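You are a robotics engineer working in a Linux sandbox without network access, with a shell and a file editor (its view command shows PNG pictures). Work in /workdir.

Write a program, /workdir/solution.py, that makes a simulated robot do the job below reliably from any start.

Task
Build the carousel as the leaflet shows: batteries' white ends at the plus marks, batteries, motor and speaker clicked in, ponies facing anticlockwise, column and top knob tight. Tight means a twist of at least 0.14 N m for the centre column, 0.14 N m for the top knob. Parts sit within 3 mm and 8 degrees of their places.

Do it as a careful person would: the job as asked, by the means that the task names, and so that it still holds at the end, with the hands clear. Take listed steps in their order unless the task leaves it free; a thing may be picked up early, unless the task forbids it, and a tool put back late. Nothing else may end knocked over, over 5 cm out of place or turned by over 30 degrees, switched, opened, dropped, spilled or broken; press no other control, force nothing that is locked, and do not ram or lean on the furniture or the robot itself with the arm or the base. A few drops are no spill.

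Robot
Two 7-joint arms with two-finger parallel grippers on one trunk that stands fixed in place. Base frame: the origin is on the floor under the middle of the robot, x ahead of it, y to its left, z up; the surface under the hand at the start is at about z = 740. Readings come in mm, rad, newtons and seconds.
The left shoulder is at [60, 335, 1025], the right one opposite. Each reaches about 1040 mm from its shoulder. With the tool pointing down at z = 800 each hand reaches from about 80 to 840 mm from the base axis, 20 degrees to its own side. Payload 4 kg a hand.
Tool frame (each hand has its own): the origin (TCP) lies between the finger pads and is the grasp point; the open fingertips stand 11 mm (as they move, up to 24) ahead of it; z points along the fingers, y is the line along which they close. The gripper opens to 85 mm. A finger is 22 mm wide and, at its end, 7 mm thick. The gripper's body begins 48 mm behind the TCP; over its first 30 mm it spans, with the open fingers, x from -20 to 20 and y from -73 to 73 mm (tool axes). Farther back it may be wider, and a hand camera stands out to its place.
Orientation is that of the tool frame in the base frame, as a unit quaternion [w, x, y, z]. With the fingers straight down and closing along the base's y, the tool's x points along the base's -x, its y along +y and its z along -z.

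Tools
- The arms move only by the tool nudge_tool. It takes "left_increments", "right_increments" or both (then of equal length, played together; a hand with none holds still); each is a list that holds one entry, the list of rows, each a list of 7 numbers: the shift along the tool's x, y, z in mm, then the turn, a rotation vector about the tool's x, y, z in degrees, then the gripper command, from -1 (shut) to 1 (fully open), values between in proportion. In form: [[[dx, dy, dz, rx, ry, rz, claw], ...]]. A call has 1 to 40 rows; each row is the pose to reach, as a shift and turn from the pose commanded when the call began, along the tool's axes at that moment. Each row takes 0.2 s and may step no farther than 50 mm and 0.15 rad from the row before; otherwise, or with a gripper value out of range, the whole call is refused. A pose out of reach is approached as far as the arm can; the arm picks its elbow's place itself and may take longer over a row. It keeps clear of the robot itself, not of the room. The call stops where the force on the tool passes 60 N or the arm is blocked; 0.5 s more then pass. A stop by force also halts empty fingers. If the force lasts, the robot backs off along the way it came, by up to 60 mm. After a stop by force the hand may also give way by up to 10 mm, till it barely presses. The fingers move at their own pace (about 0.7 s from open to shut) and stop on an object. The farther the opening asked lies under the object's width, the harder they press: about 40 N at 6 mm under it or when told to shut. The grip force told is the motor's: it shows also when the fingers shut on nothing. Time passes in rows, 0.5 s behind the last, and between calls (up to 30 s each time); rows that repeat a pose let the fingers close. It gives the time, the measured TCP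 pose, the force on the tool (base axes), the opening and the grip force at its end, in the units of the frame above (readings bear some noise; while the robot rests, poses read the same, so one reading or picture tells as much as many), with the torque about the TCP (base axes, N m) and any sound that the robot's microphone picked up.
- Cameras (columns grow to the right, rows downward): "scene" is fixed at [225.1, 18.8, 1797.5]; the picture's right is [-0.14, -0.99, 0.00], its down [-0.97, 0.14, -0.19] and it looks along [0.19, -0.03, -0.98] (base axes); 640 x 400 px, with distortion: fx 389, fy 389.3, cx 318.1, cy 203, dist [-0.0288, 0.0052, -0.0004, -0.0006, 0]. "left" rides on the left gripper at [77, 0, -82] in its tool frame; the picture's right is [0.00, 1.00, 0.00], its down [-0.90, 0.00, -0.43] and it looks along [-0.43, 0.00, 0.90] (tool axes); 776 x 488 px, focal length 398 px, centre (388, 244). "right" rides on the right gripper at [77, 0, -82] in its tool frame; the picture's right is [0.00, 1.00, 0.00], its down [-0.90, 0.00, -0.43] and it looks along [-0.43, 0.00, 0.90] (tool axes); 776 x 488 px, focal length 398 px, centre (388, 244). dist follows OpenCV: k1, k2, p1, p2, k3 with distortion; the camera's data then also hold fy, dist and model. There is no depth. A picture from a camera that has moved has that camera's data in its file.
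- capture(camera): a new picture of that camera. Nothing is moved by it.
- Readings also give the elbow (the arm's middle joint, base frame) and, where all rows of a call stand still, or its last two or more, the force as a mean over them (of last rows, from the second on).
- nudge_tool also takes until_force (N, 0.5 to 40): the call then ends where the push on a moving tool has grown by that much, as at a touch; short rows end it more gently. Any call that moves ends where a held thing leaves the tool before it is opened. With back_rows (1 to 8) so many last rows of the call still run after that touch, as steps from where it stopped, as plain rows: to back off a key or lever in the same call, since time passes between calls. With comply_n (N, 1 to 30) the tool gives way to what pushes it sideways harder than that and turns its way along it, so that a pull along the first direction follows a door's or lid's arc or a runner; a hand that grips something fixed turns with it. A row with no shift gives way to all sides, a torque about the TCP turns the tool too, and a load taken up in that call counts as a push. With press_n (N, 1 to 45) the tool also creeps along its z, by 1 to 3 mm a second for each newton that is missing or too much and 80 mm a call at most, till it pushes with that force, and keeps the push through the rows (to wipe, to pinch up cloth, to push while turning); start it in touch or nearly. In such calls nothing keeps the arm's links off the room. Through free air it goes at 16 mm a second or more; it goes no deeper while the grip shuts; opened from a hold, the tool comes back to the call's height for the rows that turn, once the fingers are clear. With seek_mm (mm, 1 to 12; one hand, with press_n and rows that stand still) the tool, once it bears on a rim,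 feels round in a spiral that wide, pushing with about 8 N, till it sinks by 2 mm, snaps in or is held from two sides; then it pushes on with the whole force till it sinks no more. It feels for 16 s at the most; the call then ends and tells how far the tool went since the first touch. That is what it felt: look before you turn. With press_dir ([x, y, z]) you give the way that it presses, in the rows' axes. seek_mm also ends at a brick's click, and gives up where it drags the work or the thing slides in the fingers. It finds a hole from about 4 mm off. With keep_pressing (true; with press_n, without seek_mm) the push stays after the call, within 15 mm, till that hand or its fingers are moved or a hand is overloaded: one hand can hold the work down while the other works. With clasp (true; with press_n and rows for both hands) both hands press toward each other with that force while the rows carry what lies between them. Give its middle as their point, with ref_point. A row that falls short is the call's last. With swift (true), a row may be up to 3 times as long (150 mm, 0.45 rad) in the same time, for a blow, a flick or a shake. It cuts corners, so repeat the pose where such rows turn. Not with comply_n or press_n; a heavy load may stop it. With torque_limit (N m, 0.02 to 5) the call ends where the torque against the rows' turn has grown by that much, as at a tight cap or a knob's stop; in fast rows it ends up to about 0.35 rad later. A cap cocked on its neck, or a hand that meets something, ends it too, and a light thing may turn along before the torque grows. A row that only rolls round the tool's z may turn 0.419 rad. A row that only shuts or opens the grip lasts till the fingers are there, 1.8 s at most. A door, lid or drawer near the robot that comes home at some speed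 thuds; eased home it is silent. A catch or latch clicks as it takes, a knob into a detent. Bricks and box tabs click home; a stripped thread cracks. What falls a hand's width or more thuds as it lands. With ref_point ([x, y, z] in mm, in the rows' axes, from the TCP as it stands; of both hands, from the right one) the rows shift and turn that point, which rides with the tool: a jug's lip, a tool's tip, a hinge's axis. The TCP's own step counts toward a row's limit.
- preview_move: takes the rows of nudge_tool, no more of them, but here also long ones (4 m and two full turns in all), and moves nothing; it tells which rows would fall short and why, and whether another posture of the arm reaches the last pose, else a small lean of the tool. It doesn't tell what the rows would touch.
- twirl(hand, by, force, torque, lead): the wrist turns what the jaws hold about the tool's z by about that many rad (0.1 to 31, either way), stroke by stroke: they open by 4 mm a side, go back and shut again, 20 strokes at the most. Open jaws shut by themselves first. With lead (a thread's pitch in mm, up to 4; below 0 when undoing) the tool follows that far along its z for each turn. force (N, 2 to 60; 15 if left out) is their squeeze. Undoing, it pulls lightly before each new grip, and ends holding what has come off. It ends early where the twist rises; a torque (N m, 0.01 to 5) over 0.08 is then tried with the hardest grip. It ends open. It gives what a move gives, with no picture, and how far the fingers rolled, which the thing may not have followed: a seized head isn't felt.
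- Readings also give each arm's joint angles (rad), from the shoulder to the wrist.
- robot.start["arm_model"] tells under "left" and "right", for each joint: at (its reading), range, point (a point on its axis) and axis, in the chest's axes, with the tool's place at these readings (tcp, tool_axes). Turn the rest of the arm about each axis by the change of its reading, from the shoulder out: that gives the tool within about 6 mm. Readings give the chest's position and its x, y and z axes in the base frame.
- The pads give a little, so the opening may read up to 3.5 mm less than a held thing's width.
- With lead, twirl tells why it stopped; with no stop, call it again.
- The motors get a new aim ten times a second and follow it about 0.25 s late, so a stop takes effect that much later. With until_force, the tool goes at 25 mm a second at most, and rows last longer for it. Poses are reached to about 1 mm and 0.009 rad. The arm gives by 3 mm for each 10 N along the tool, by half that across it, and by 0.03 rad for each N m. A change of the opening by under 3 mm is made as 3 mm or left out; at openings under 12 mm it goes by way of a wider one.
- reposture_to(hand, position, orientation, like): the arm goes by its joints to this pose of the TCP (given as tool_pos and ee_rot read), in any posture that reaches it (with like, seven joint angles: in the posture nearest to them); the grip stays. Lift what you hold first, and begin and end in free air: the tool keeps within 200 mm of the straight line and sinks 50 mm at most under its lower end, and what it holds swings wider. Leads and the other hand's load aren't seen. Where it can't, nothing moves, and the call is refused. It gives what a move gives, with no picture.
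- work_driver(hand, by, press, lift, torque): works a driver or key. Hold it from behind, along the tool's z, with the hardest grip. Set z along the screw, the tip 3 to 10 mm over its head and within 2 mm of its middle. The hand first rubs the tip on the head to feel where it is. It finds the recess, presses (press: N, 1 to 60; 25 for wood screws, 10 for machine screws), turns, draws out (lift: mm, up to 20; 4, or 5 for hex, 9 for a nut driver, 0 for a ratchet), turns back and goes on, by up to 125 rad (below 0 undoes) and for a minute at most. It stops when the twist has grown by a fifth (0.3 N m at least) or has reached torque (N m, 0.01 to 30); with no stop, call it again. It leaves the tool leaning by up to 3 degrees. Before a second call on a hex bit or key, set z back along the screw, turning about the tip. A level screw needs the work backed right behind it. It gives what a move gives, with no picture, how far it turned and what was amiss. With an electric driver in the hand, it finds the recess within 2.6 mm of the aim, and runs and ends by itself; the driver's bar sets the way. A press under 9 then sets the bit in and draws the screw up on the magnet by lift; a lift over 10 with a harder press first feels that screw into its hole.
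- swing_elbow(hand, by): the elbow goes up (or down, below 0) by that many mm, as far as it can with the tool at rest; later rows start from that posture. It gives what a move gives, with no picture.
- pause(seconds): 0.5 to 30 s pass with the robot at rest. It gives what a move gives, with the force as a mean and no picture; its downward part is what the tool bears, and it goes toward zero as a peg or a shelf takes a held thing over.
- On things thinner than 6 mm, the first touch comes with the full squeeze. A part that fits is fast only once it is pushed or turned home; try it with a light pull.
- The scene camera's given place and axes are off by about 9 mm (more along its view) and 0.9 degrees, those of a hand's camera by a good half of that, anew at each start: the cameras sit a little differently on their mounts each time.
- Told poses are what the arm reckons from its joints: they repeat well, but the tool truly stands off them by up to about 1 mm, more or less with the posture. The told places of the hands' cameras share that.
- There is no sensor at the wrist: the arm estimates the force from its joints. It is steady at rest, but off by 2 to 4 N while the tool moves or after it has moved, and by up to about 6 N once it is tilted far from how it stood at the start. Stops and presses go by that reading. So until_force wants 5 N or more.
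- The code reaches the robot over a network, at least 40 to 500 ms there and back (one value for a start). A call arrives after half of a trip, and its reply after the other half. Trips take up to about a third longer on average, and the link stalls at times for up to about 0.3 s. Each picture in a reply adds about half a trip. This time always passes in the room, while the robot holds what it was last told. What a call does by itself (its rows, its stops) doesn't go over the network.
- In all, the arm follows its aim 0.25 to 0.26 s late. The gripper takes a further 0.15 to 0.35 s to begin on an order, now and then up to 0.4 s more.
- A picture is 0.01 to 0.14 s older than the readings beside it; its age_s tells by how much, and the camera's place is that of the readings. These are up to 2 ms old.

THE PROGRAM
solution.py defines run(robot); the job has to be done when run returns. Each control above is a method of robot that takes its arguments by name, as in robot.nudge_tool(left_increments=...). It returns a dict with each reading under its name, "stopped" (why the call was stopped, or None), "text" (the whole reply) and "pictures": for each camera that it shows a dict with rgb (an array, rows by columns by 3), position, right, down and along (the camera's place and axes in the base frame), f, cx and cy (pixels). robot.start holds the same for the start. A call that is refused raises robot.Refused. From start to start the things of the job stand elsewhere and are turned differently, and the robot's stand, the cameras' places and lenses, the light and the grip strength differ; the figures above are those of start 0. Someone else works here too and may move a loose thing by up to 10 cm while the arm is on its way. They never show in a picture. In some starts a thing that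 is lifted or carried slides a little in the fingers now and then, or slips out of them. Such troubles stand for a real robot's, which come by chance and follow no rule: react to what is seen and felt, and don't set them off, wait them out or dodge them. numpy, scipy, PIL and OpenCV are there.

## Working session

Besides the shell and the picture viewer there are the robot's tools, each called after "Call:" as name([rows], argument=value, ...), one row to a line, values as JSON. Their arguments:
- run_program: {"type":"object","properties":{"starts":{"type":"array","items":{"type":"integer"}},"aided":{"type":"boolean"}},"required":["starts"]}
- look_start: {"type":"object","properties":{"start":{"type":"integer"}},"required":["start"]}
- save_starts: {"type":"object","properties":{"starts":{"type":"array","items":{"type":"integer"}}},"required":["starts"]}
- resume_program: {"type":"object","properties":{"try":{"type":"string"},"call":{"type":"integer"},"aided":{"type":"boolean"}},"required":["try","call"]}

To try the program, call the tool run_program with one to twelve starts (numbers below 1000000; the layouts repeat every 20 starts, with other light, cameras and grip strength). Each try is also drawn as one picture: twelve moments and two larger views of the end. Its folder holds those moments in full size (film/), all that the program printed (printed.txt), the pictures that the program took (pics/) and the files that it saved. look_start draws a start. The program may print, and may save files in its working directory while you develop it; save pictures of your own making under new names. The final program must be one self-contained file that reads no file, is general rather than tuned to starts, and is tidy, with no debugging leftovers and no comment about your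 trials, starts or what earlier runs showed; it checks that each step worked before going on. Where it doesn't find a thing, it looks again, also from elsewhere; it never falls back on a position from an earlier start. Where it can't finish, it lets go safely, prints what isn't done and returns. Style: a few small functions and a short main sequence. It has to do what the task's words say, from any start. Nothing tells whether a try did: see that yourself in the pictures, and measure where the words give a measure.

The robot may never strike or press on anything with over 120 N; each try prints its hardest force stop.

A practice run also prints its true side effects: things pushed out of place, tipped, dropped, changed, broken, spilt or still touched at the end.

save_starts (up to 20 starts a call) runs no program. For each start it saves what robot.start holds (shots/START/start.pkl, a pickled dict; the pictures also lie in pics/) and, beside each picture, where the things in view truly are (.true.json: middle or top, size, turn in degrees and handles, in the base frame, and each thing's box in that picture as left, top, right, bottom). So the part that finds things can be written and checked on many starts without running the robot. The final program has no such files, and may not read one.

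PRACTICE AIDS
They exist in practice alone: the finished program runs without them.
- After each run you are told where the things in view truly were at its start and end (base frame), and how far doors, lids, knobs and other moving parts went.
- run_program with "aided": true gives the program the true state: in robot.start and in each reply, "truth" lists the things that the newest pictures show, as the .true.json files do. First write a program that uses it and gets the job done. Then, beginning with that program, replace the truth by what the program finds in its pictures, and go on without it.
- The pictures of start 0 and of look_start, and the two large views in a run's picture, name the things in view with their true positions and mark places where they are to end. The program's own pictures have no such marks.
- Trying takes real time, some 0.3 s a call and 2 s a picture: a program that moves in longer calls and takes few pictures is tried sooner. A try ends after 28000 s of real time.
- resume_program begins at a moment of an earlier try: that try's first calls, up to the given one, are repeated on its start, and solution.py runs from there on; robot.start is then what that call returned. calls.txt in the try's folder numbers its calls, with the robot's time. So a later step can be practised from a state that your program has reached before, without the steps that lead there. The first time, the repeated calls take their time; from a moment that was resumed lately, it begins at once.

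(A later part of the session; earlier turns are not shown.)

```bash
cd /workdir/dev && cat src/f_job.py
```

```text
# ---------------------------------------------------------------- choosing a grip

LEANS = (0, 4, -4, 8, -8, 14, -14, 20, -20)
CRAMPED = 100.0
IMPOSSIBLE = 1000.0


@dataclass
class Plan:
    """A move of a thing: the tool's pose in the thing's frame, the width gripped (none in a push) and its last pose."""
    cost: float
    thing: Thing = None
    arm: Arm = None
    grip: np.ndarray = None
    width: float = 0.0
    target: np.ndarray = None
    final: bool = False


def cheapest(plans):
    return min(plans, key=lambda plan: plan.cost, default=Plan(np.inf))


def dearer(plan, by):
    return replace(plan, cost=plan.cost + by)


def opening_for(thing, width):
    """A part that has been handled is measured from all sides, and may lie in a tight spot."""
    return width + (7 if thing.handled else 14)


def grips_on(thing, step):
    """Ways to grip a thing for a step, or just to shift it: the tool's pose in its frame, the width and a cost."""
    def grip(turn, lean, along=0.0, aside=0.0):
        tips = pose(*kind.tips) @ pose(along, 0, 9 * abs(np.sin(np.radians(lean))), turn)
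        return tips @ pose(aside, pitch=180 + lean) @ pose(z=-TIP)

    kind = thing.kind
    if thing.fallen:
        for side, lean in product((1, -1), range(20, 91, 5)):
            raised = 11 * np.cos(np.radians(lean)) - min(kind.width / 2 + 1.5, 9.3)
            yield grip(heading(side * thing.pose[2]), side * lean, aside=side * raised), kind.width, 0
        return
    for lean in [0] if step and step.fastening == "screw" else LEANS:
        for turn, skew in product(kind.grips, range(-kind.leeway, kind.leeway + 1, 15)):
            yield grip(turn + skew, lean), kind.width, (skew / 17) ** 2
        for (along, turn, width), flip in product(() if step else kind.spare_grips, (0, 180)):
            yield grip(turn + flip, lean, along), width, 3


def pose_cost(arm, T, rise, points, tight, roomy):
    """How awkward it is for the arm to come straight down to this pose."""
    stretch, lean = arm.stretch(pose(z=rise) @ T), tilt_of(T @ DOWN)
    bearing, roll = heading(T[:3, 3] - arm.shoulder), abs(arm.split(T)[5])
    if not 300 < stretch < REACH or roll > MAX_ROLL - 3 or lean > 58 or -arm.sign * T[1, 3] > MAX_ACROSS:
        return IMPOSSIBLE
    touching, near = ((gaps(apply(T, points)) < 0).sum() for gaps in (tight, roomy))
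    return (max(0, stretch - 680) / 20 + (roll / 100) ** 4 + max(0, -arm.sign * bearing - 45) / 8 + lean / 4
            + CRAMPED * (touching > 0) + 3 * min(30, touching) + 0.2 * near)


def plan_move(bench, thing, target, step=None):
    """The best way for one arm to take the thing to the target, or to a pose that looks the same."""
    def putting_cost(arm, T, width):
        key = arm, width, tuple(T.round(3).flat)
        if key not in known:
            known[key] = pose_cost(arm, T, step.entry if step else 15, hand_points(width + 4.5), *reliefs)
        return known[key]

    reliefs, known, plans = (bench.relief(0.5, thing), bench.relief(10, thing)), {}, []
    ends = [target @ pose(yaw=spin) for spin in range(0, 360 if tilt_of(target) < 3 else 1, thing.kind.period or 15)]
    for arm, (grip, width, cost) in product(bench.arms, grips_on(thing, step)):
        cost += pose_cost(arm, thing.pose @ grip, 25, hand_points(opening_for(thing, width)), *reliefs)
        for change in [pose(z=-TIP) @ inv(grip) @ failed @ pose(z=TIP) for failed in thing.failed]:
            cost += 9 * (abs(change[1, 1]) > 0.85 and norm(change[:3, 3]) < 8)
        if cost < IMPOSSIBLE:
            plans += [Plan(cost + putting_cost(arm, end @ grip, width), thing, arm, grip, width, end, bool(step))
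                      for end in ends]
    return cheapest(plans)


def free_places(bench, thing, near, radius):
    """A few places, well apart, where the bare mat has room for the thing."""
    places, gaps = lattice(range(340, 661, 20), range(-400, 401, 20), TABLE), bench.relief(8, thing)
    disc = np.vstack([ring(r, 0, 16) for r in np.linspace(5, radius + 15, 5)])
    bare = np.max([np.prod(spot_match([view], TABLE_TOP, disc, places), axis=0) for view in bench.views.values()], axis=0)
    chosen = []
    for place in sorted(places[bare > 0.85], key=lambda place: apart(place, near)):
        if gaps(apply(place, disc[:, :3])).min() > -1 and all(apart(place, other) > 50 for other in chosen):
            chosen.append(place)
    return chosen[:8]


def plan_relays(bench, thing, step, seat):
    """Moves that stand the thing on the mat, where it can be gripped anew for the step."""
    start = thing.pose
    for place in free_places(bench, thing, pose(480), thing.kind.radius):
        for turn in range(0, thing.kind.period or 1, 60):
            first = plan_move(bench, thing, place @ pose(yaw=yaw_of(start) + turn))
            if first.cost < IMPOSSIBLE:
                thing.pose = first.target
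                second, thing.pose = plan_move(bench, thing, seat, step), start
                yield dearer(first, second.cost + 10)


def plan_layings(bench, thing):
    """Moves that lay a fallen thing crosswise in the open, where it is easy to stand up."""
    lying = pose(-thing.kind.height / 2, pitch=90) @ pose(yaw=180 - heading(thing.pose[2]))
    height = -apply(lying, np.vstack(thing.kind.solids))[:, 2].min()
    for place, turn in product(free_places(bench, thing, pose(520), thing.kind.height / 2 - 10), (90, -90)):
        yield plan_move(bench, thing, place @ pose(z=height, yaw=turn) @ lying)


def plan_pushes(bench, thing):
    """Moves that push a thing out of a tight spot with the shut fingertips."""
    def overlap(gaps, move):
        return (gaps(foot + move) < 0).mean()

    tight, roomy, wide = (bench.relief(margin, thing) for margin in (0.5, 10, 25))
    foot = np.insert(thing.corners[:, :2], 2, max(TABLE, thing.corners[:, 2].min()) + 2.5, axis=1)
    for bearing, length in product(range(0, 360, 15), (25, 70)):
        way = pose(*(foot.min(0) + foot.max(0)) / 2, bearing)
        moves, behind = np.linspace(0, length, 6)[:, None] * way[:3, 0], apply(inv(way), foot)[:, 0].min() - 14
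        cost = 40 * sum(overlap(tight, move) for move in moves[1:]) + 30 * overlap(wide, moves[-1]) - length / 10
        for arm, turn, lean in product(bench.arms, range(0, 360, 90), (0, 20, -20)):
            tool = way @ pose(behind, 0, abs(lean) / 5, turn, 180 + lean) @ pose(z=-TIP)
            strain = max(pose_cost(arm, pose(*move) @ tool, 25, hand_points(0), tight, roomy) for move in moves)
            yield Plan(cost + strain, thing, arm, inv(thing.pose) @ tool, target=pose(*moves[-1]) @ thing.pose)


def plan_fitting(bench, thing, step):
    """The best first move toward the step's seat: straight there, by way of the mat, or out of a tight spot."""
    seat = bench.built(step.anchor).pose @ step.seat
    hides_seat = thing.kind.radius > 40 and apart(thing.pose, seat) < 100
    plan = Plan(np.inf) if thing.fallen or hides_seat else plan_move(bench, thing, seat, step)
    if plan.cost > 22:
        plan = cheapest([plan, *plan_relays(bench, thing, step, seat)])
    if plan.cost > 55 and thing.fallen:
        plan = cheapest([plan, dearer(cheapest(plan_layings(bench, thing)), 55)])
    bother = 85 + 20 * thing.pushes - 40 * len(thing.failed)
    if plan.cost > bother and thing.handled:
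        plan = cheapest([plan, dearer(cheapest(plan_pushes(bench, thing)), max(0, bother))])
    return plan


def plan_step(bench, step):
    """The best first move for the handiest part that the step can use. One that has been handled is seen to first."""
    things = bench.loose(step.kind)
    plans = [plan for thing in things if (plan := plan_fitting(bench, thing, step)).cost < IMPOSSIBLE]
    if not plans:
        for thing in things:
            thing.misses += 2
        raise Trouble(f"no {step.kind.name} was found within reach")
    return min(plans, key=lambda plan: (plan.thing.misses, not plan.thing.handled, plan.cost))


# ---------------------------------------------------------------- handling

PITCH = 1.0
TIGHT = 0.14
NUDGES = [(0, 0), (-0.7, 0), (0.7, 0), (-1.6, 0), (1.6, 0), (0, 0), (0, 0.8), (0, -0.8), (0, 1.6), (0, -1.6),
          (-2.6, 0), (2.6, 0)]


def shut_on(arm, kind, width):
    arm.set_fingers(0)
    if abs(arm.width - width) > 3:
        raise Trouble(f"the fingers missed the {kind.name}")


def approach(bench, plan, opening):
    """Brings the fingers gently down beside the thing. Beside a fallen one they go as deep as they can."""
    arm, thing = plan.arm, plan.thing
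    goal = thing.pose @ plan.grip
    points = apply(goal, hand_points(opening))
    height = max(thing.corners[:, 2].max() - points[:, 2].min(), -bench.relief(2, thing)(points).min())
    thing.handled = True
    arm.set_fingers(opening)
    travel(bench, arm, arm.within_reach(pose(z=height + 8) @ goal))
    if arm.slide(pose(z=-2.5 * thing.fallen) @ goal, 5, settle=1, until_force=10) and arm.tool[2, 3] > goal[2, 3] + 3:
        raise Trouble(f"the fingers met something beside the {thing.kind.name}")


def push(bench, plan):
    plan.thing.pushes += 1
    approach(bench, plan, 0)
    plan.arm.slide(plan.target @ plan.grip, 5, until_force=8)
    plan.thing.pose, plan.thing.failed = plan.arm.tool @ inv(plan.grip), []


def pick(bench, plan):
    arm, thing = plan.arm, plan.thing
    thing.failed.append(plan.grip)
    approach(bench, plan, max(13, opening_for(thing, plan.width)))
    shut_on(arm, thing.kind, plan.width)
    arm.load, arm.hold, arm.clicked, thing.failed = thing, inv(plan.grip), False, []
    note('gripped', thing.kind.name, arm.width, arm.reading('grasp_force'))
    arm.rise(22, 8)


def release(arm):
    """Lets go and draws the fingers up clear of the thing."""
    thing, arm.load = arm.load, None
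    thing.pose = level(arm.tool @ arm.hold)
    arm.set_fingers(max(arm.width + 4.5, 13))
    arm.rise(thing.kind.height - thing.kind.tips[2] + 8)


def check_hold(arm, view):
    """Measures how the part sits in the fingers: as it was gripped, or slid if that fits the picture better."""
    kind, held, pads = arm.load.kind, view.tool @ arm.hold, view.tool @ pose(z=TIP - 5)
    T, share = refine([view], kind, held, (3, 0.5, 0.15, 0.5, 1, 3), 8, pads)
    for reach in (8, 14, 24):
        slid, better = refine([view], kind, held, (3, 0.7, 2, 1.5, 5, 6), reach, pads)
        if better > share + 0.05:
            T, share = slid, better
    note('hold', kind.name, to_step(inv(pads) @ T @ inv(held) @ pads), share, view=view, kind=kind, T=T)
    if share > 0.35:
        arm.hold = inv(view.tool) @ T
    view.hide(kind.solids, view.tool @ arm.hold)


def put_down(bench, arm, place):
    thing = arm.load
    travel(bench, arm, arm.within_reach(pose(z=20) @ place @ inv(arm.hold)))
    check_hold(arm, arm.look())
    arm.slide(arm.within_reach(pose(z=8) @ place @ inv(arm.hold)), settle=2)
    arm.sink(pose(z=-15) @ arm.aim, 6)
    release(arm)
    thing.pose = place


def relocate(bench, plan):
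    """Moves a thing to another place on the table."""
    if plan.width:
        pick(bench, plan)
        put_down(bench, plan.arm, plan.target)
    else:
        push(bench, plan)


def line_up(bench, arm, step, seat):
    """Holds the part just above its seat, by a picture of both. Returns the tool's pose with the part seated."""
    anchor = bench.built(step.anchor)
    for height in (12, 20, 12):
        travel(bench, arm, arm.within_reach(pose(z=step.entry + height) @ anchor.pose @ seat @ inv(arm.hold)))
        view = arm.look()
        check_hold(arm, view)
        if step.kind.radius > 40 or sight(bench, view, anchor) < 10:
            return nearest_turn(step.kind, anchor.pose @ seat, arm.aim @ arm.hold) @ inv(arm.hold)
    anchor.misses += 1
    raise Trouble(f"the {step.anchor.name} is not where it was")


def insert(bench, arm, step, seat):
    """Lowers the part into its seat, trying a little to each side if it catches."""
    for nudge in NUDGES:
        goal = line_up(bench, arm, step, seat) @ pose(*nudge)
        arm.slide(pose(z=step.entry) @ goal, settle=2)
        arm.sink(pose(z=-9) @ goal, 6 if step.fastening else 10)
        note('insert', step.kind.name, nudge, arm.tool[:3, 3] - goal[:3, 3], arm.clicked, 'z', (arm.tool @ arm.hold)[2, 3] - TABLE)
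        if -5 < arm.tool[2, 3] - goal[2, 3] < step.slack or arm.clicked:
            return
    raise Trouble(f"the {step.kind.name} did not go in")


def click_in(arm):
    """Presses the part home: in the grip, rubbing it to and fro if it catches, and then with the closed fingertips."""
    kind, start = arm.load.kind, arm.aim
    for shift in (0, 2, -2):
        if not arm.clicked and kind is not MOTOR:
            arm.sink(pose(z=-18) @ start @ pose(shift), 24, 1.5)
    release(arm)
    for force in (25, 32, 39):
        if not arm.clicked:
            above = arm.aim
            arm.set_fingers(0)
            arm.sink(pose(z=-10 - 0.65 * force) @ above, force, 1.5)
            arm.slide(above)
    if not arm.clicked:
        raise Trouble(f"the {kind.name} did not click in")


def press_and_turn(arm, axis, sweep, limit):
    """Turns clockwise about the upright axis, pressing so that the base stays put. Tells whether the limit came."""
    start = pose(z=arm.tool[2, 3] - arm.aim[2, 3] - 5) @ arm.aim
    turns = np.r_[0, np.linspace(0, sweep, int(sweep / 8.3) + 2)]
    return arm.follow([axis @ pose(z=-PITCH * a / 360, yaw=-a) @ inv(axis) @ start for a in turns], torque_limit=limit)


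def screw_down(arm):
    """Turns the part stroke by stroke till it is tight.

    The twist is the torque that goes when the fingers open. Once they slip, it reads about 0.6 of what they gave.
    """
    thing, arm.load, twists = arm.load, None, []
    kind, axis, height = thing.kind, level(arm.aim @ arm.hold), arm.tool[2, 3]
    thing.pose = axis
    for _ in range(32):
        roll = arm.split(arm.aim)[5]
        stiff = twists and twists[-1] > 0.5 * TIGHT
        if stiff or press_and_turn(arm, axis, max(1, roll + MAX_ROLL - 20), 0.22):
            press_and_turn(arm, axis, 15, 0.7)
        loaded, rolled = arm.reading("moment")[2], arm.split(arm.aim)[5]
        arm.set_fingers(kind.width + 8)
        twists.append(loaded - arm.reading("moment")[2])
        note('stroke', roll, arm.split(arm.tool)[[2, 5]], height, 'twist', twists[-1])
        if twists[-1] > 1.3 * TIGHT or sum(twist > 0.7 * TIGHT for twist in twists[-4:]) == 4:
            arm.rise(kind.height - kind.tips[2] + 13)
            return
        height -= PITCH * (roll - rolled) / 360
        arm.slide(arm.join(np.r_[axis[:2, 3], height, 0, 0, rolled if rolled > -60 else MAX_ROLL - 5]))
        shut_on(arm, kind, kind.width)
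    raise Trouble(f"the {kind.name} did not get tight")


def fasten(arm, step):
    """Clicks or screws the part in, and lets it go. A part that may be on its thread is not picked up again."""
    if step.fastening == "click":
        click_in(arm)
    elif step.fastening == "screw":
        try:
            screw_down(arm)
        except Trouble as trouble:
            raise Failure(trouble) from trouble
    else:
        release(arm)


def is_seated(bench, arm, step, seat, thing):
    """Tells whether a picture shows the part in its seat."""
    anchor = bench.built(step.anchor)
    for sidestep in SIDESTEPS:
        thing.pose = anchor.pose @ seat
        view = view_of(bench, arm, thing, arm.aim, sidestep)
        if thing.kind.radius < 40:
            sight(bench, view.behind([thing]), anchor)
        T, share = refine([view], thing.kind, anchor.pose @ seat, (20, 20, 0, 0, 0, 3))
        miss = to_step(inv(anchor.pose @ seat) @ T)
        note('confirm', miss, share, view=view, kind=thing.kind, T=T)
        if share > 0.4 and norm(miss[:2]) < 3 + thing.kind.radius // 40 * 3 and abs(miss[5]) < 8:
            return True
    return False


# ---------------------------------------------------------------- the job

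TRIES = 9


def bring_near(bench):
    """Shifts the base a little if no arm could well stand upright over the finished carousel."""
    def stretch(T):
        return min(arm.stretch(T @ pose(z=215) @ DOWN) for arm in bench.arms)

    base = bench.built(BASE)
    gaps = bench.relief(6, base)
    places = [pose(*shift) @ bench.home for r in (0, 20, 30, 40) for shift in ring(r, 0)[:, :2]]
    places = [T for T in places if gaps(apply(T, ring(BASE.radius, 0, 90)[:, :3])).min() > -1]
    place = min(places + [base.pose], key=stretch)
    if stretch(base.pose) > max(REACH - 15, stretch(place) + 5):
        plan = plan_move(bench, base, place)
        note('near', stretch(base.pose), stretch(place), plan.cost)
        if plan.cost < 30:
            inspect(bench, plan.arm, base, base.pose @ plan.grip)
            relocate(bench, plan)


def fetch(bench, step):
    """Picks up a part for the step in a grip that suits its seat. Returns the plan and the seat, told against the anchor."""
    anchor = bench.built(step.anchor)
    find_again(bench, step.kind, anchor)
    for _ in range(8):
        plan = plan_step(bench, step)
        note('plan', step.kind.name, plan.arm.side, plan.cost, plan.final, plan.width, plan.arm.split(plan.thing.pose @ plan.grip).round(), plan.arm.split(plan.target @ plan.grip).round())
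        seat = inv(anchor.pose) @ plan.target
        if plan.final and (step.kind.radius > 40 or step is STEPS[0] or plan.thing.handled):
            if not inspect(bench, plan.arm, anchor, plan.target @ plan.grip):
                continue
        if not inspect(bench, plan.arm, plan.thing, plan.thing.pose @ plan.grip):
            continue
        if plan.final:
            pick(bench, plan)
            return plan, seat
        relocate(bench, plan)
    raise Trouble(f"the {step.kind.name} could not be gripped as it is needed")


def fit_part(bench, step):
    """Takes a loose part to its seat, fastens it there and checks it."""
    if step.kind in (BATTERY, GEAR):
        bring_near(bench)
    plan, seat = fetch(bench, step)
    insert(bench, plan.arm, step, seat)
    fasten(plan.arm, step)
    if not is_seated(bench, plan.arm, step, seat, plan.thing):
        if not step.fastening:
            raise Trouble(f"the {step.kind.name} is not in its place")
        print(f"The {step.kind.name} was felt to be fast, but no picture confirms its place.")
    bench.build(plan.thing, bench.built(step.anchor).pose @ seat)


def get_ready(bench):
    """Calibrates both cameras on the large parts, and then finds everything."""
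    bench.views.clear()
    survey(bench, [BASE, TURNTABLE, CANOPY, COLUMN, LEAFLET])
    for arm in reversed(bench.arms):
        calibrate(bench, arm)
    bench.things.clear()
    survey(bench, PARTS + FIXTURES)
    bench.home = bench.built(BASE).pose


def let_go(bench):
    """Sets whatever is held down on a free place of the mat, and opens the fingers."""
    for arm in bench.arms:
        if arm.load:
            thing = arm.load
            reliefs = bench.relief(0.5, thing), bench.relief(10, thing)
            places = [thing.pose] if thing.pose[2, 3] < TABLE + 2 and tilt_of(thing.pose) < 3 else []
            places += [T @ pose(yaw=turn) for T in free_places(bench, thing, arm.aim, thing.kind.radius) for turn in range(0, 360, 45)]
            costs = [pose_cost(arm, T @ inv(arm.hold), 20, hand_points(arm.width + 14), *reliefs) for T in places]
            put_down(bench, arm, places[np.argmin(np.maximum(costs, 15))] if places else level(thing.pose))
        elif arm.opening == 0:
            arm.set_fingers(arm.width + 13)


def persist(bench, action, *arguments):
    """Runs the action; after any trouble it lets go and begins anew."""
    for _ in range(TRIES):
        try:
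            let_go(bench)
            return action(bench, *arguments)
        except Trouble as trouble:
            print(f"Trouble: {trouble}.")
    raise Failure(f"{TRIES} tries did not work")


def run(robot):
    bench, to_do = Bench(robot), list(STEPS)
    try:
        persist(bench, get_ready)
        while to_do:
            persist(bench, fit_part, to_do[0])
            to_do.pop(0)
        print("The carousel is built.")
    except Failure as failure:
        print(f"Giving up, as {failure}. Not done: {', '.join(step.kind.name for step in to_do)}.")
    for arm in bench.arms:
        with suppress(Failure):
            persist(bench, park, arm)
```

```bash
cd /workdir/dev && cat src/a_geom.py src/d_arm.py src/z_shim.py tests/drop.py
```

```text
"""Builds the toy carousel with two arms, guided by the hand cameras.

Lengths are in mm, angles in degrees and forces in N. Poses are 4 x 4 matrices in the robot's base frame.
Each part has its origin at the middle of its underside, with z up.
"""
from contextlib import suppress
from copy import copy
from dataclasses import dataclass, field, replace
from functools import cache
from itertools import islice, pairwise, product

import cv2
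import numpy as np
from numpy.linalg import inv, norm
from scipy.spatial.transform import Rotation

TABLE = 740.0


class Trouble(Exception):
    """Something did not work out, and may be tried again."""


class Failure(Exception):
    """The job cannot be finished."""


# ---------------------------------------------------------------- poses

def frame(rotation, place=(0, 0, 0)):
    T = np.tile(np.eye(4), np.shape(place)[:-1] + (1, 1))
    T[..., :3, :3], T[..., :3, 3] = rotation.as_matrix(), place
    return T


def pose(x=0.0, y=0.0, z=0.0, yaw=0.0, pitch=0.0, roll=0.0):
    return frame(Rotation.from_euler("ZYX", [yaw, pitch, roll], degrees=True), (x, y, z))


def lattice(xs, ys, zs):
    """Unturned poses at all these places."""
    return frame(Rotation.identity(), np.stack(np.meshgrid(xs, ys, zs), axis=-1).reshape(-1, 3))


def about(pivot, T):
    """The motion T, turning about a point other than the origin."""
    return pose(*pivot) @ T @ inv(pose(*pivot))


def from_step(step):
    """The pose for a shift and a rotation vector."""
    return frame(Rotation.from_rotvec(step[..., 3:], degrees=True), step[..., :3])


def to_step(T):
    return np.r_[T[:3, 3], Rotation.from_matrix(T[:3, :3]).as_rotvec(degrees=True)]


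def apply(T, points):
    return np.asarray(points) @ T[:3, :3].T + T[:3, 3]


def unit(v):
    return v / np.maximum(norm(v, axis=-1, keepdims=True), 1e-9)


def heading(v):
    return np.degrees(np.arctan2(v[1], v[0]))


def yaw_of(T):
    return heading(T[:2, 0])


def tilt_of(T):
    return np.degrees(np.arccos(np.clip(T[2, 2], -1, 1)))


def level(T):
    return pose(*T[:3, 3], yaw_of(T))


def apart(A, B):
    """The level distance between two poses."""
    return norm((A - B)[..., :2, 3], axis=-1)


DOWN = pose(pitch=180)


# ---------------------------------------------------------------- the arms

TIP = 24.2
WRIST = 310.0
REACH = 722.0
MAX_ROLL = 150.0
MAX_ACROSS = 340.0
EASY_POSTURE = np.radians([-22, 11, 17, 96, -3, 72, 4])


@cache
def hand_points(opening):
    """Points on the fingers, the gripper's body, its camera and the wrist, in the tool's frame."""
    body = [patch((-55, -38, 38, 64, 82, 100), (-21, 0, 21), [-83]), ring(40, -85, 12), ring(55, -170, 12)]
    return np.vstack(finger_solids(opening) + [np.vstack(body)[:, :3]])


class Arm:
    """One arm. Its aim is the pose last commanded, from which the rows of a move count."""

    def __init__(self, robot, side):
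        self.robot, self.side = robot, side
        self.sign = 1 if side == "left" else -1
        self.shoulder = np.add(robot.start["chest position"], robot.start["arm_model"][side]["point"][1])
        self.brackets, self.mount, self.mat = [], np.eye(4), None
        self.load, self.hold = None, None
        self.reply, self.clicked = robot.start, False
        self.aim, self.opening = self.tool, 85.0

    def reading(self, name):
        return np.array(self.reply[f"{self.side}_{name}"], float)

    @property
    def tool(self):
        return frame(Rotation.from_quat(np.roll(self.reading("ee_rot"), -1)), self.reading("tool_pos"))

    @property
    def width(self):
        return float(self.reading("grip_width"))

    @property
    def winding(self):
        """How far the shoulder, upper arm or forearm is turned from the easy posture."""
        return np.degrees(abs(self.reading("joint angles") - EASY_POSTURE)[:5:2].max())

    def stretch(self, T):
        return norm(apply(T, (0, 0, -WRIST)) - self.shoulder)

    def within_reach(self, T, pivot=0.0):
        """The pose, leaned about a point on the tool's axis as far as is needed to reach it."""
        axis = unit(np.cross(T[:3, 3] - self.shoulder, (0, 0, 1))) @ T[:3, :3]
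        for _ in range(80):
            if self.stretch(T) > REACH + 2:
                T = T @ from_step(np.r_[0, 0, pivot, axis / 2]) @ pose(z=-pivot)
        return T

    def split(self, T):
        """A pose as place, lean and roll; the roll is zero in the middle of the wrist's range."""
        turn = Rotation.from_matrix((T @ DOWN)[:3, :3])
        yaw = 2 * heading(turn.as_quat()[[3, 2]])
        lean = (turn * Rotation.from_euler("z", -yaw, degrees=True)).as_rotvec(degrees=True)
        return np.r_[T[:3, 3], lean[:2], (yaw - heading(T[:3, 3] - self.shoulder)) % 360 - 180]

    def join(self, v):
        return from_step(np.r_[v[:5], 0]) @ pose(yaw=v[5] + 180 + heading(v[:3] - self.shoulder)) @ DOWN

    def path(self, start, goal, stride=40.0):
        """Poses from start to goal, a row apart, that keep the wrist within its range."""
        a, b = self.split(start), self.split(goal)
        wrist = -self.sign * np.degrees(self.reading("joint angles")[6])
        for end in (a, b):
            if abs(end[5]) > MAX_ROLL + 10:
                end[5] += 360 * round((wrist - end[5]) / 360)
        count = int(max(norm((b - a)[:3]) / stride, norm((b - a)[3:]) / 8)) + 1
        while True:
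            poses = [self.join(v) for v in np.linspace(a, b, count + 1)]
            poses = [start] + [self.within_reach(T) for T in poses[1:-1]] + [goal]
            if all(norm(to_step(inv(p) @ q)[3:]) < 8.4 for p, q in pairwise(poses)):
                return poses[1:]
            if count > 300:
                raise Trouble("a pose is out of reach")
            count += 1 + count // 8

    def follow(self, poses, **options):
        """Plays the poses as rows. Tells whether a wanted force or torque stop came."""
        for k in range(0, len(poses), 40):
            part = poses[k:k + 40]
            rows = [[*to_step(inv(self.aim) @ T).tolist(), self.opening / 42.5 - 1] for T in part]
            try:
                self.reply = self.robot.nudge_tool(**{f"{self.side}_increments": [rows]}, **options)
            except self.robot.Refused as refusal:
                raise Trouble(f"a move was refused: {refusal}") from refusal
            self.clicked |= "snap" in self.reply["text"]
            stop = self.reply["stopped"]
            if any(T is not self.aim for T in part):
                self.aim = part[-1] if options and not stop else self.tool
            if self.load and self.width < 0.4 * self.load.kind.width:
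                thing, self.load = self.load, None
                thing.pose = self.tool @ self.hold
                raise Trouble(f"the {thing.kind.name} slipped out of the fingers")
            if stop and not options:
                raise Trouble(f"the arm was stopped: {stop}")
            if stop:
                return True
            if not options and norm(to_step(inv(part[-1]) @ self.tool)) > 10:
                raise Trouble("the arm fell short of its goal")
        return False

    def slide(self, goal, stride=20.0, settle=0, **options):
        return self.follow(self.path(self.aim, goal, stride) + [goal] * settle, **options)

    def rise(self, by, stride=12.0):
        self.slide(self.within_reach(pose(z=by) @ self.aim), stride)

    def sink(self, goal, force, stride=3.0):
        """Goes down toward the goal till the push has grown by the force, and eases off."""
        if not self.slide(goal, stride, until_force=force):
            self.slide(self.tool)

    def set_fingers(self, opening):
        self.opening = float(opening)
        self.follow([self.aim])

    def unwind(self):
        """Takes the easiest posture that leaves the tool as it stands."""
        with suppress(self.robot.Refused):
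            self.reply = self.robot.reposture_to(hand=self.side, position=self.reading("tool_pos").tolist(),
                                                 orientation=self.reading("ee_rot").tolist(),
                                                 like=EASY_POSTURE.tolist())
            self.aim = self.tool

    def look(self):
        return View(self, self.robot.capture(camera=self.side)["pictures"][self.side])




# ---- practice shim ----
import pickle as _pickle, traceback as _tb
np.set_printoptions(precision=2, suppress=True, linewidth=200)
_N = [0]; _NOTES = []
def note(*a, view=None, kind=None, T=None):
    text = f'{_N[0]:4d} ' + ' '.join(f'{x:.2f}' if isinstance(x, (float, np.floating)) else str(x) for x in a)
    if not _NOTES: _NOTES.extend([open('notes.txt', 'w'), open('notes.pkl', 'wb')])
    _NOTES[0].write(text + '\n'); _NOTES[0].flush()
    if view is not None:
        _pickle.dump((text, view.n, view.arm.mount, view.arm.mat, view.arm.width, kind.name, T), _NOTES[1]); _NOTES[1].flush()
_print = print
def print(*a):
    note('PRINT', *a); _print(_N[0], *a)
_vinit = View.__init__
def _vi(s, *a):
    _vinit(s, *a); s.n = _N[0]
View.__init__ = _vi
def debug_hold(arm):
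    arm.look()
class _Log:
    def __init__(s, robot):
        s.r = robot; s.Refused = robot.Refused; s.start = robot.start; s.f = open('log.pkl', 'wb')
        s.put('start', {}, robot.start)
    def put(s, name, kw, r):
        if isinstance(r, dict):
            r = dict(r); r['pictures'] = {c: {k: v for k, v in p.items() if k != 'rgb'} for c, p in (r.get('pictures') or {}).items()}
            for l in r['text'].split('\n'):
                if l and not l.startswith(('t:', 'left_', 'right_', 'chest', 'taken')) and 'allow a turn' not in l and 'as much as was asked' not in l: note('   >', l[:230])
        _pickle.dump((name, kw, r), s.f); s.f.flush()
    def __getattr__(s, name):
        def call(**kw):
            _N[0] += 1
            try: r = getattr(s.r, name)(**kw)
            except s.Refused as e:
                s.put(name, kw, str(e)); raise
            s.put(name, kw, r); return r
        return call
_run = run
def run(robot):
    try: _run(_Log(robot))
    except Trouble as e: print('TROUBLE', e)


_pick = pick; _D = dict(count={}, left=None, arm=None, rng=None)
def pick(bench, plan):
    _D['left'] = None
    _pick(bench, plan)
    thing = plan.thing; kind = thing.kind
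    if _D['rng'] is None: _D['rng'] = np.random.default_rng(int(abs(bench.home[1, 3]) * 100))
    if not getattr(thing, 'dropped', 0) and _D['count'].get(kind, 0) < (4 if kind is PONY else 1) and kind.name in DROP_KINDS and (kind.count == 1 or _D['rng'].random() < 0.67):
        _D['count'][kind] = _D['count'].get(kind, 0) + 1; thing.dropped = 1
        rows = apart(thing.pose, plan.target) / 18 + (plan.target[2, 3] - TABLE) / 15 + (10 if kind is PONY else 4)
        _D['left'], _D['arm'] = int(_D['rng'].uniform(0, rows)), plan.arm
class _Dropper:
    def __init__(s, robot): s.r = robot
    def __getattr__(s, name): return getattr(s.r, name)
    def nudge_tool(s, **kw):
        arm = _D['arm']
        if _D['left'] is None or not arm.load or list(kw) != [arm.side + '_increments']: return s.r.nudge_tool(**kw)
        key = arm.side + '_increments'; rows = kw[key][0]; k = _D['left']
        if k >= len(rows):
            _D['left'] -= len(rows); return s.r.nudge_tool(**kw)
        _D['left'] = None; rows = [list(r) for r in (rows + [rows[-1]] * 5)[:k + 5]]
        for r in rows[k:]: r[6] = max(14, arm.width + 8) / 42.5 - 1
        note('TESTDROP', arm.load.kind.name)
        s.r.nudge_tool(**{key: [rows]})
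        return s.r.nudge_tool(**{key: [[[0, 0, 0, 0, 0, 0, -1]]]})
_persist = persist
def persist(bench, action, *arguments):
    try: return _persist(bench, action, *arguments)
    except Failure as f:
        print('STEP FAILED', f); _D['fails'] = _D.get('fails', 0) + 1
        if _D['fails'] > 1 or action is not fit_part or arguments[0].kind in (TURNTABLE, CANOPY, COLUMN): raise
_run0 = run
def run(robot): _run0(_Dropper(robot))
DROP_KINDS = [k.name for k in PARTS if k is not BASE]
```

```bash
cd /workdir/dev && cat src/e_bench.py
```

```text
# ---------------------------------------------------------------- the bench

MAP_CORNER, MAP_CELL, MAP_SHAPE = np.array([0.0, -1000.0]), 2.0, (1000, 700)
SURVEY = [(400, 400, 0), (560, 420, 25), (640, 170, 25), (480, 140, 20), (400, 130, 0)]
WIDER_SURVEY = [(380, 560, 0), (520, 600, 20), (720, 400, 25), (560, 280, 10), (560, 0, 10), (330, 270, 0)]


@dataclass(eq=False)
class Thing:
    """A thing on the table, how often it has been missed and pushed, and the grips that have failed on it."""
    kind: Kind
    pose: np.ndarray
    built: bool = False
    handled: bool = False
    misses: int = 0
    pushes: int = 0
    failed: list = field(default_factory=list)

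    @property
    def fallen(self):
        return tilt_of(self.pose) > 25

    @property
    def corners(self):
        return apply(self.pose, np.vstack(self.kind.solids))


class Bench:
    """The two arms and what is known to be on the table."""

    def __init__(self, robot):
        self.arms = [Arm(robot, "left"), Arm(robot, "right")]
        self.things, self.views, self.home = [], {}, None

    def loose(self, kind):
        return [thing for thing in self.things if thing.kind is kind and not thing.built]

    def built(self, kind):
        for thing in self.things:
            if thing.kind is kind and thing.built:
                return thing
        raise Trouble(f"the {kind.name} was not found")

    def lacking(self, kind):
        return kind.count > sum(thing.kind is kind and (thing.built or not thing.misses) for thing in self.things)

    def rivals(self, thing):
        return [other for other in self.things
                if other.kind is thing.kind and other is not thing and (other.built or not other.misses)]

    def free_seats(self, thing):
        seats = [self.built(step.anchor).pose @ step.seat for step in STEPS if step.kind is thing.kind]
        return [seat for seat in seats if all(apart(seat, rival.pose) > 12 for rival in self.rivals(thing))]

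    def above(self, thing):
        """The parts that are built on top of this one."""
        return [other for other in self.things if thing.built and other.built and other.pose[2, 3] > thing.pose[2, 3]]

    def update(self, thing, T):
        """Notes a measured pose and tells how far it is from the one before. What is already built moves as one."""
        before, T = thing.pose, nearest_turn(thing.kind, T, thing.pose)
        for other in self.things:
            if other is thing or (other.built and thing.built):
                other.pose, other.misses = T @ inv(before) @ other.pose, 0
        return norm(to_step(inv(before) @ T))

    def build(self, thing, T):
        """Notes a part as built. With the last of a kind, what was mistaken for that kind is forgotten."""
        thing.pose, thing.built = T, True
        if sum(other.kind is thing.kind and other.built for other in self.things) == thing.kind.count:
            self.things = [other for other in self.things if other not in self.loose(thing.kind)]

    def relief(self, margin, without=None):
        """A function that tells how high points are above the things below them, each grown by the margin."""
        heights = np.full(MAP_SHAPE, TABLE, np.float32)
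        solids = [apply(thing.pose, s) for thing in self.things if thing is not without for s in thing.kind.solids]
        for solid in sorted(solids, key=lambda s: s[:, 2].max()):
            grown = (solid[:, None, :2] + ring(margin, 0, 8)[:, :2]).reshape(-1, 2)
            hull = cv2.convexHull(((grown - MAP_CORNER) / MAP_CELL).round().astype(np.int32))
            cv2.fillConvexPoly(heights, hull, float(solid[:, 2].max()))

        def gaps(points):
            cells = np.clip(((points[:, :2] - MAP_CORNER) / MAP_CELL).round(), 0, np.flip(MAP_SHAPE) - 1).astype(int)
            return points[:, 2] - heights[cells[:, 1], cells[:, 0]]

        return gaps

    def on_leaflet(self, T, half_width=215):
        """Tells whether a pose lies on or behind the leaflet, whose pictures look like parts."""
        places = [(inv(leaflet.pose) @ T)[:2, 3] for leaflet in self.loose(LEAFLET)]
        return any(x > -3 and abs(y) < half_width for x, y in places)

    def ground(self, T):
        """The height of the table, or of the plate that lies on it, at this place."""
        for plate in self.loose(CELL_REST) + self.loose(PONY_STAND):
            corner = plate.kind.solids[0].max(axis=0)
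            if (abs((inv(plate.pose) @ T)[:2, 3]) < corner[:2]).all():
                return TABLE + corner[2]
        return TABLE


def nearest_turn(kind, T, like):
    """Of the poses that look the same as T, the one that is turned most like another."""
    turn = yaw_of(inv(T) @ like)
    return T @ pose(yaw=kind.period * round(turn / kind.period) if kind.period else turn)


# ---------------------------------------------------------------- getting about

def detour(bench, arm, goal, stride):
    """A way to the goal that is bent to lead the held part over the bare table rather than over other things."""
    def cost(places):
        if places[:, 0].min() < min(350, *straight[:, 0] - 1) or (places[:, 1] * arm.sign).min() < -MAX_ACROSS:
            return np.inf
        beyond = np.maximum(0, norm(places - arm.shoulder[:2], axis=1) - REACH + 30)
        return norm(np.gradient(places, axis=0), axis=1) @ (12 + beyond - gaps(np.insert(places, 2, TABLE, axis=1)))

    gaps, t = bench.relief(arm.load.kind.radius + 14, arm.load), np.linspace(0, 1, 40)[:, None]
    straight = np.linspace(arm.aim[:2, 3], goal[:2, 3], len(t))
    pulls = np.vstack([ring(r, 0, n) for r, n in ((0, 1), (90, 8), (190, 10), (310, 12))])[:, :2]
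    places = min((straight + 3 * t * (1 - t) * (u + t * (v - u)) for u, v in product(pulls, pulls)), key=cost)
    gone = np.cumsum(np.r_[0, norm(np.diff(places, axis=0), axis=1)])
    way = [arm.aim] + arm.path(arm.aim, goal, stride * (apart(arm.aim, goal) + 1) / (gone[-1] + 1))
    xs, ys = (np.interp(np.linspace(0, gone[-1], len(way)), gone, along) for along in places.T)
    return [arm.join(np.r_[x, y, arm.split(T)[2:]]) for x, y, T in zip(xs, ys, way)]


def lifted(bench, arm, way, opening):
    """The way, raised over everything on the table. A part is lifted late and lowered early, so that it stays low."""
    points = np.vstack([hand_points(arm.width), hand_points(opening)])
    if arm.load:
        points = np.vstack([points, apply(arm.hold, np.vstack(arm.load.kind.solids))])
    gaps = bench.relief(14, arm.load)
    needs = [max(T[2, 3] + 15 - gaps(apply(T, points)).min() for T in [a] + arm.path(a, b, 10))
             for a, b in pairwise(way)]
    needs = np.maximum(needs, min(way[0][2, 3], way[-1][2, 3]))
    for k, T in enumerate(way):
        height = min(max(needs[:k + 1]), max(needs[max(0, k - 1):])) if arm.load else max(*needs, T[2, 3])
        yield arm.within_reach(pose(z=height - T[2, 3]) @ T)


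def cross(bench, arm, goal, opening=None):
    """Takes the hand up, across and down to the goal."""
    stride = 20 if arm.load else 40
    way = detour(bench, arm, goal, stride - 2) if arm.load else [arm.aim] + arm.path(arm.aim, goal, stride - 2)
    way = list(lifted(bench, arm, way, opening or arm.width))
    if way[0][2, 3] > arm.aim[2, 3] + 0.5:
        arm.slide(way[0], 0.75 * stride)
    arm.opening = opening or arm.opening
    across = [T for a, b in pairwise([arm.aim] + way[1:]) for T in arm.path(a, b, stride)]
    arm.follow(across + [way[-1]] + arm.path(way[-1], goal, 0.75 * stride) + [goal])


def park(bench, arm):
    rest = arm.join(np.array([370, 560 * arm.sign, TABLE + 290, 0, 0, 0]))
    if norm(arm.aim - rest) > 20:
        cross(bench, arm, rest)
    if arm.winding > 30:
        arm.unwind()


def travel(bench, arm, goal, opening=None):
    """Takes the hand to the goal, with the other arm out of the way. A wound-up arm is unwound first."""
    for other in bench.arms:
        if other is not arm or arm.winding > 110:
            park(bench, other)
    cross(bench, arm, goal, opening)


def view_from(bench, arm, tool, pivot=0.0):
    """A picture from this pose of the tool, which is raised over what is there and leaned into reach."""
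    tool = pose(z=max(0, 20 - bench.relief(10)(apply(tool, hand_points(80))).min())) @ tool
    travel(bench, arm, arm.within_reach(tool, pivot), 80)
    return arm.look()


def views_around(bench, arm, place, heights, offset):
    """Pictures of a place from four sides."""
    return [view_from(bench, arm, arm.join(np.r_[place[:2, 3], TABLE + height, 0, 0, roll]) @ pose(offset), height)
            for roll, height in zip((-135, -45, 45, 135), heights * 2)]


# ---------------------------------------------------------------- finding things

def search(bench, kind, z, least):
    """Hits for a kind in the survey's pictures, each with a score from all pictures that show its place."""
    views = bench.views.values()
    for view in views:
        for score, T in detect(view, kind, view.camera[:2, 3], 420, z):
            if score > 0.9 * least:
                others = [likeness(v, kind, T) for v in views if v.clear[v.cells(v.project(T[:3, 3]))]]
                yield (0.6 * score + 0.4 * np.mean(others + [score])) * on_table(view, kind, T), T


def take_stock(bench, kinds, least):
    """Looks in the survey's pictures for the things of these kinds whose places are not known."""
    def worth(kind, score, T):
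        near = {thing.kind for thing in bench.things if apart(T, thing.pose) < max(kind.radius, thing.kind.radius)}
        score -= max([0] + [apart(T, thing.pose) - 450 for thing in bench.things if thing.kind is BASE]) / 600
        if kind in near or bench.on_leaflet(T):
            return 0
        return score / 2 if kind in PARTS and (near & set(PARTS) or bench.on_leaflet(T, np.inf)) else score

    for kind in filter(bench.lacking, kinds):
        hits = list(search(bench, kind, TABLE + 5 * (kind is PONY), least))
        while hits and bench.lacking(kind):
            score, T = hits.pop(np.argmax([worth(kind, *hit) for hit in hits]))
            if worth(kind, score, T) > least:
                note('found', kind.name, worth(kind, score, T), T[:2, 3])
                bench.things.append(Thing(kind, T, built=kind is BASE))


def survey(bench, kinds):
    """Looks the table over for these kinds. If one is lacking, it looks from more places and takes fainter hits."""
    for stations in (SURVEY, WIDER_SURVEY):
        for arm in [arm for arm in bench.arms if (arm, stations[-1]) not in bench.views]:
            for x, y, lean in stations:
                tool = arm.join(np.array([x, y * arm.sign, TABLE + 285, 0, 0, 0])) @ pose(pitch=lean)
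                bench.views[arm, (x, y, lean)] = view_from(bench, arm, tool)
            arm.mat = mat_colour([bench.views[arm, station] for station in SURVEY])
        take_stock(bench, kinds, 0.5)
        note('missing', [k.name for k in kinds if bench.lacking(k)])
        if not any(map(bench.lacking, kinds)):
            return
    take_stock(bench, [kind for kind in kinds if kind in PARTS], 0.22)


def calibrate(bench, arm):
    """Works out how the hand's camera truly sits, from pictures of one large part from four sides."""
    large = [bench.built(BASE), *bench.loose(TURNTABLE), *bench.loose(CANOPY)]
    target = min(large, key=lambda thing: (thing.misses, norm(thing.pose[:3, 3] - arm.shoulder)))
    target.misses += 1
    views = views_around(bench, arm, target.pose, (160, 190), -20)
    hits = [detect(view, target.kind, target.pose[:2, 3], 60) for view in views]
    if not all(hits):
        raise Trouble(f"the {target.kind.name} is not where it was")
    seen = [hit[0][1] for hit in hits]
    start = pose(*np.mean(seen, axis=0)[:3, 3], yaw_of(seen[-1]))
    shift = np.mean([(start - T)[:3, 3] @ view.told[:3, :3] for T, view in zip(seen, views)], axis=0)
    before = arm.mount

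    def model(numbers):
        arm.mount = pose(*shift) @ before @ from_step(numbers[:6])
        target.pose = start @ pose(*numbers[6:8], yaw=numbers[8])
        return [(view, moved(target.kind.edges, target.pose)) for view in views]

    _, share = solve(model, (5, 5, 5, 1, 1, 1, 20, 20, 20), 24)
    note('calib', arm.side, target.kind.name, to_step(arm.mount), share)
    if share < 0.75:
        arm.mount = before
        raise Trouble("the camera could not be calibrated")
    target.misses = 0


def guesses(bench, view, thing):
    """Rough poses for a thing, from its known place outward."""
    if thing.built:
        yield thing.pose
    z = thing.pose[2, 3] if thing.built else bench.ground(thing.pose)
    for span in (12, 130):
        for score, T in detect(view, thing.kind, thing.pose[:2, 3], span, z):
            taken = any(apart(T, rival.pose) < 12 for rival in bench.rivals(thing))
            if score > 0.25 and not taken and not bench.on_leaflet(T):
                yield T


def sight(bench, view, thing):
    """Measures an upright thing in a close picture. Tells how far it is from where it was thought to be."""
    kind, view = thing.kind, view.behind(bench.above(thing) + [other for other in bench.rivals(thing) if other.built])
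    for guess in guesses(bench, view, thing):
        turns = (0, 20, 40) if kind is GEAR else (0,)
        T, share = max((refine([view], kind, guess @ pose(yaw=a)) for a in turns), key=lambda fit: fit[1])
        note('sight', kind.name, likeness(view, kind, T), share, to_step(inv(thing.pose) @ nearest_turn(kind, T, thing.pose)), view=view, kind=kind, T=T)
        if share > 0.45 and (kind.radius > 40 or share + likeness(view, kind, T) > 0.9):
            return bench.update(thing, T)
    return np.inf


def sight_all_round(bench, views, thing):
    """Measures a loose part, however it lies, in pictures from four sides. Tells how far it has moved."""
    def worth(fit):
        colours = [rate(views, spots, fit[0][None])[1][0] for spots in (kind.spots, kind.core or kind.spots)]
        return 0 if bench.on_leaflet(fit[0] @ pose(z=kind.height / 2)) else fit[1] + max(colours) / 2

    kind, rivals = thing.kind, bench.rivals(thing)
    views = [view.behind(rivals) for view in views]
    rough = [thing.pose] + bench.free_seats(thing)
    rough.extend(T for view in views for T in islice(guesses(bench, view, thing), 1))
    rough.extend(detect_fallen(views, kind, thing.pose[:2, 3], 150, [rival.pose for rival in rivals]))
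    rough = varied(np.array(rough), [pose(yaw=a) for a in ((0, 20, 40) if kind is GEAR else (0,))])
    T, share = max((refine(views, kind, T, (5, 5, 3, 4, 4, 10), reach) for T in rough for reach in (8, 14)), key=worth)
    [note('round', kind.name, share, worth((T, share)), T[:3, 3], tilt_of(T), view=v, kind=kind, T=T) for v in views]
    return bench.update(thing, T if tilt_of(T) > 3 else level(T)) if worth((T, share)) > 0.68 else np.inf


SIDESTEPS = [(0, 0, 0), (45, 25, -10), (-35, -30, -25), (0, 0, -10)]


def view_of(bench, arm, thing, tool, sidestep):
    """A picture of a thing from above, with the hand turned as in this pose."""
    height = max(85, 1.8 * thing.kind.radius, thing.kind.height + 55)
    over = pose(*apply(thing.pose, (0, 0, height)) - tool[:3, 3]) @ tool
    return view_from(bench, arm, over @ pose(*sidestep), height / 2)


def look_all_round(bench, arm, thing):
    middle, heights = thing.pose @ pose(z=thing.kind.height / 2), (150, 210 if thing.misses else 150)
    return sight_all_round(bench, views_around(bench, arm, middle, heights, 10), thing)


def inspect(bench, arm, thing, tool):
    """Measures where a thing is, if need be from several places. Tells whether that is about where it was."""
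    as_it_was = thing.built or not thing.handled and not thing.misses and tilt_of(thing.pose) < 3
    change = np.inf
    for sidestep in SIDESTEPS * int(as_it_was):
        if change == np.inf:
            change = sight(bench, view_of(bench, arm, thing, tool, sidestep), thing)
    if change == np.inf and not thing.built:
        change = look_all_round(bench, arm, thing)
    if change == np.inf:
        thing.misses += 1
        raise Trouble(f"the {thing.kind.name} is not where it was")
    return change < 15


def find_again(bench, kind, anchor):
    """Looks for parts of this kind that were let go of, and over the whole table if they or the anchor are lost."""
    for thing in bench.loose(kind):
        if thing.handled and thing.misses < 2:
            arm = min(bench.arms, key=lambda arm: norm(thing.pose[:3, 3] - arm.shoulder))
            if look_all_round(bench, arm, thing) == np.inf:
                thing.misses += 1
    if anchor.misses or all(thing.misses > 1 for thing in bench.loose(kind)):
        bench.views.clear()
        survey(bench, [kind])
    if anchor.misses:
        hits = search(bench, anchor.kind, anchor.pose[2, 3], 0.4)
        bench.update(anchor, max(hits, key=lambda hit: hit[0], default=(0, anchor.pose))[1])
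```

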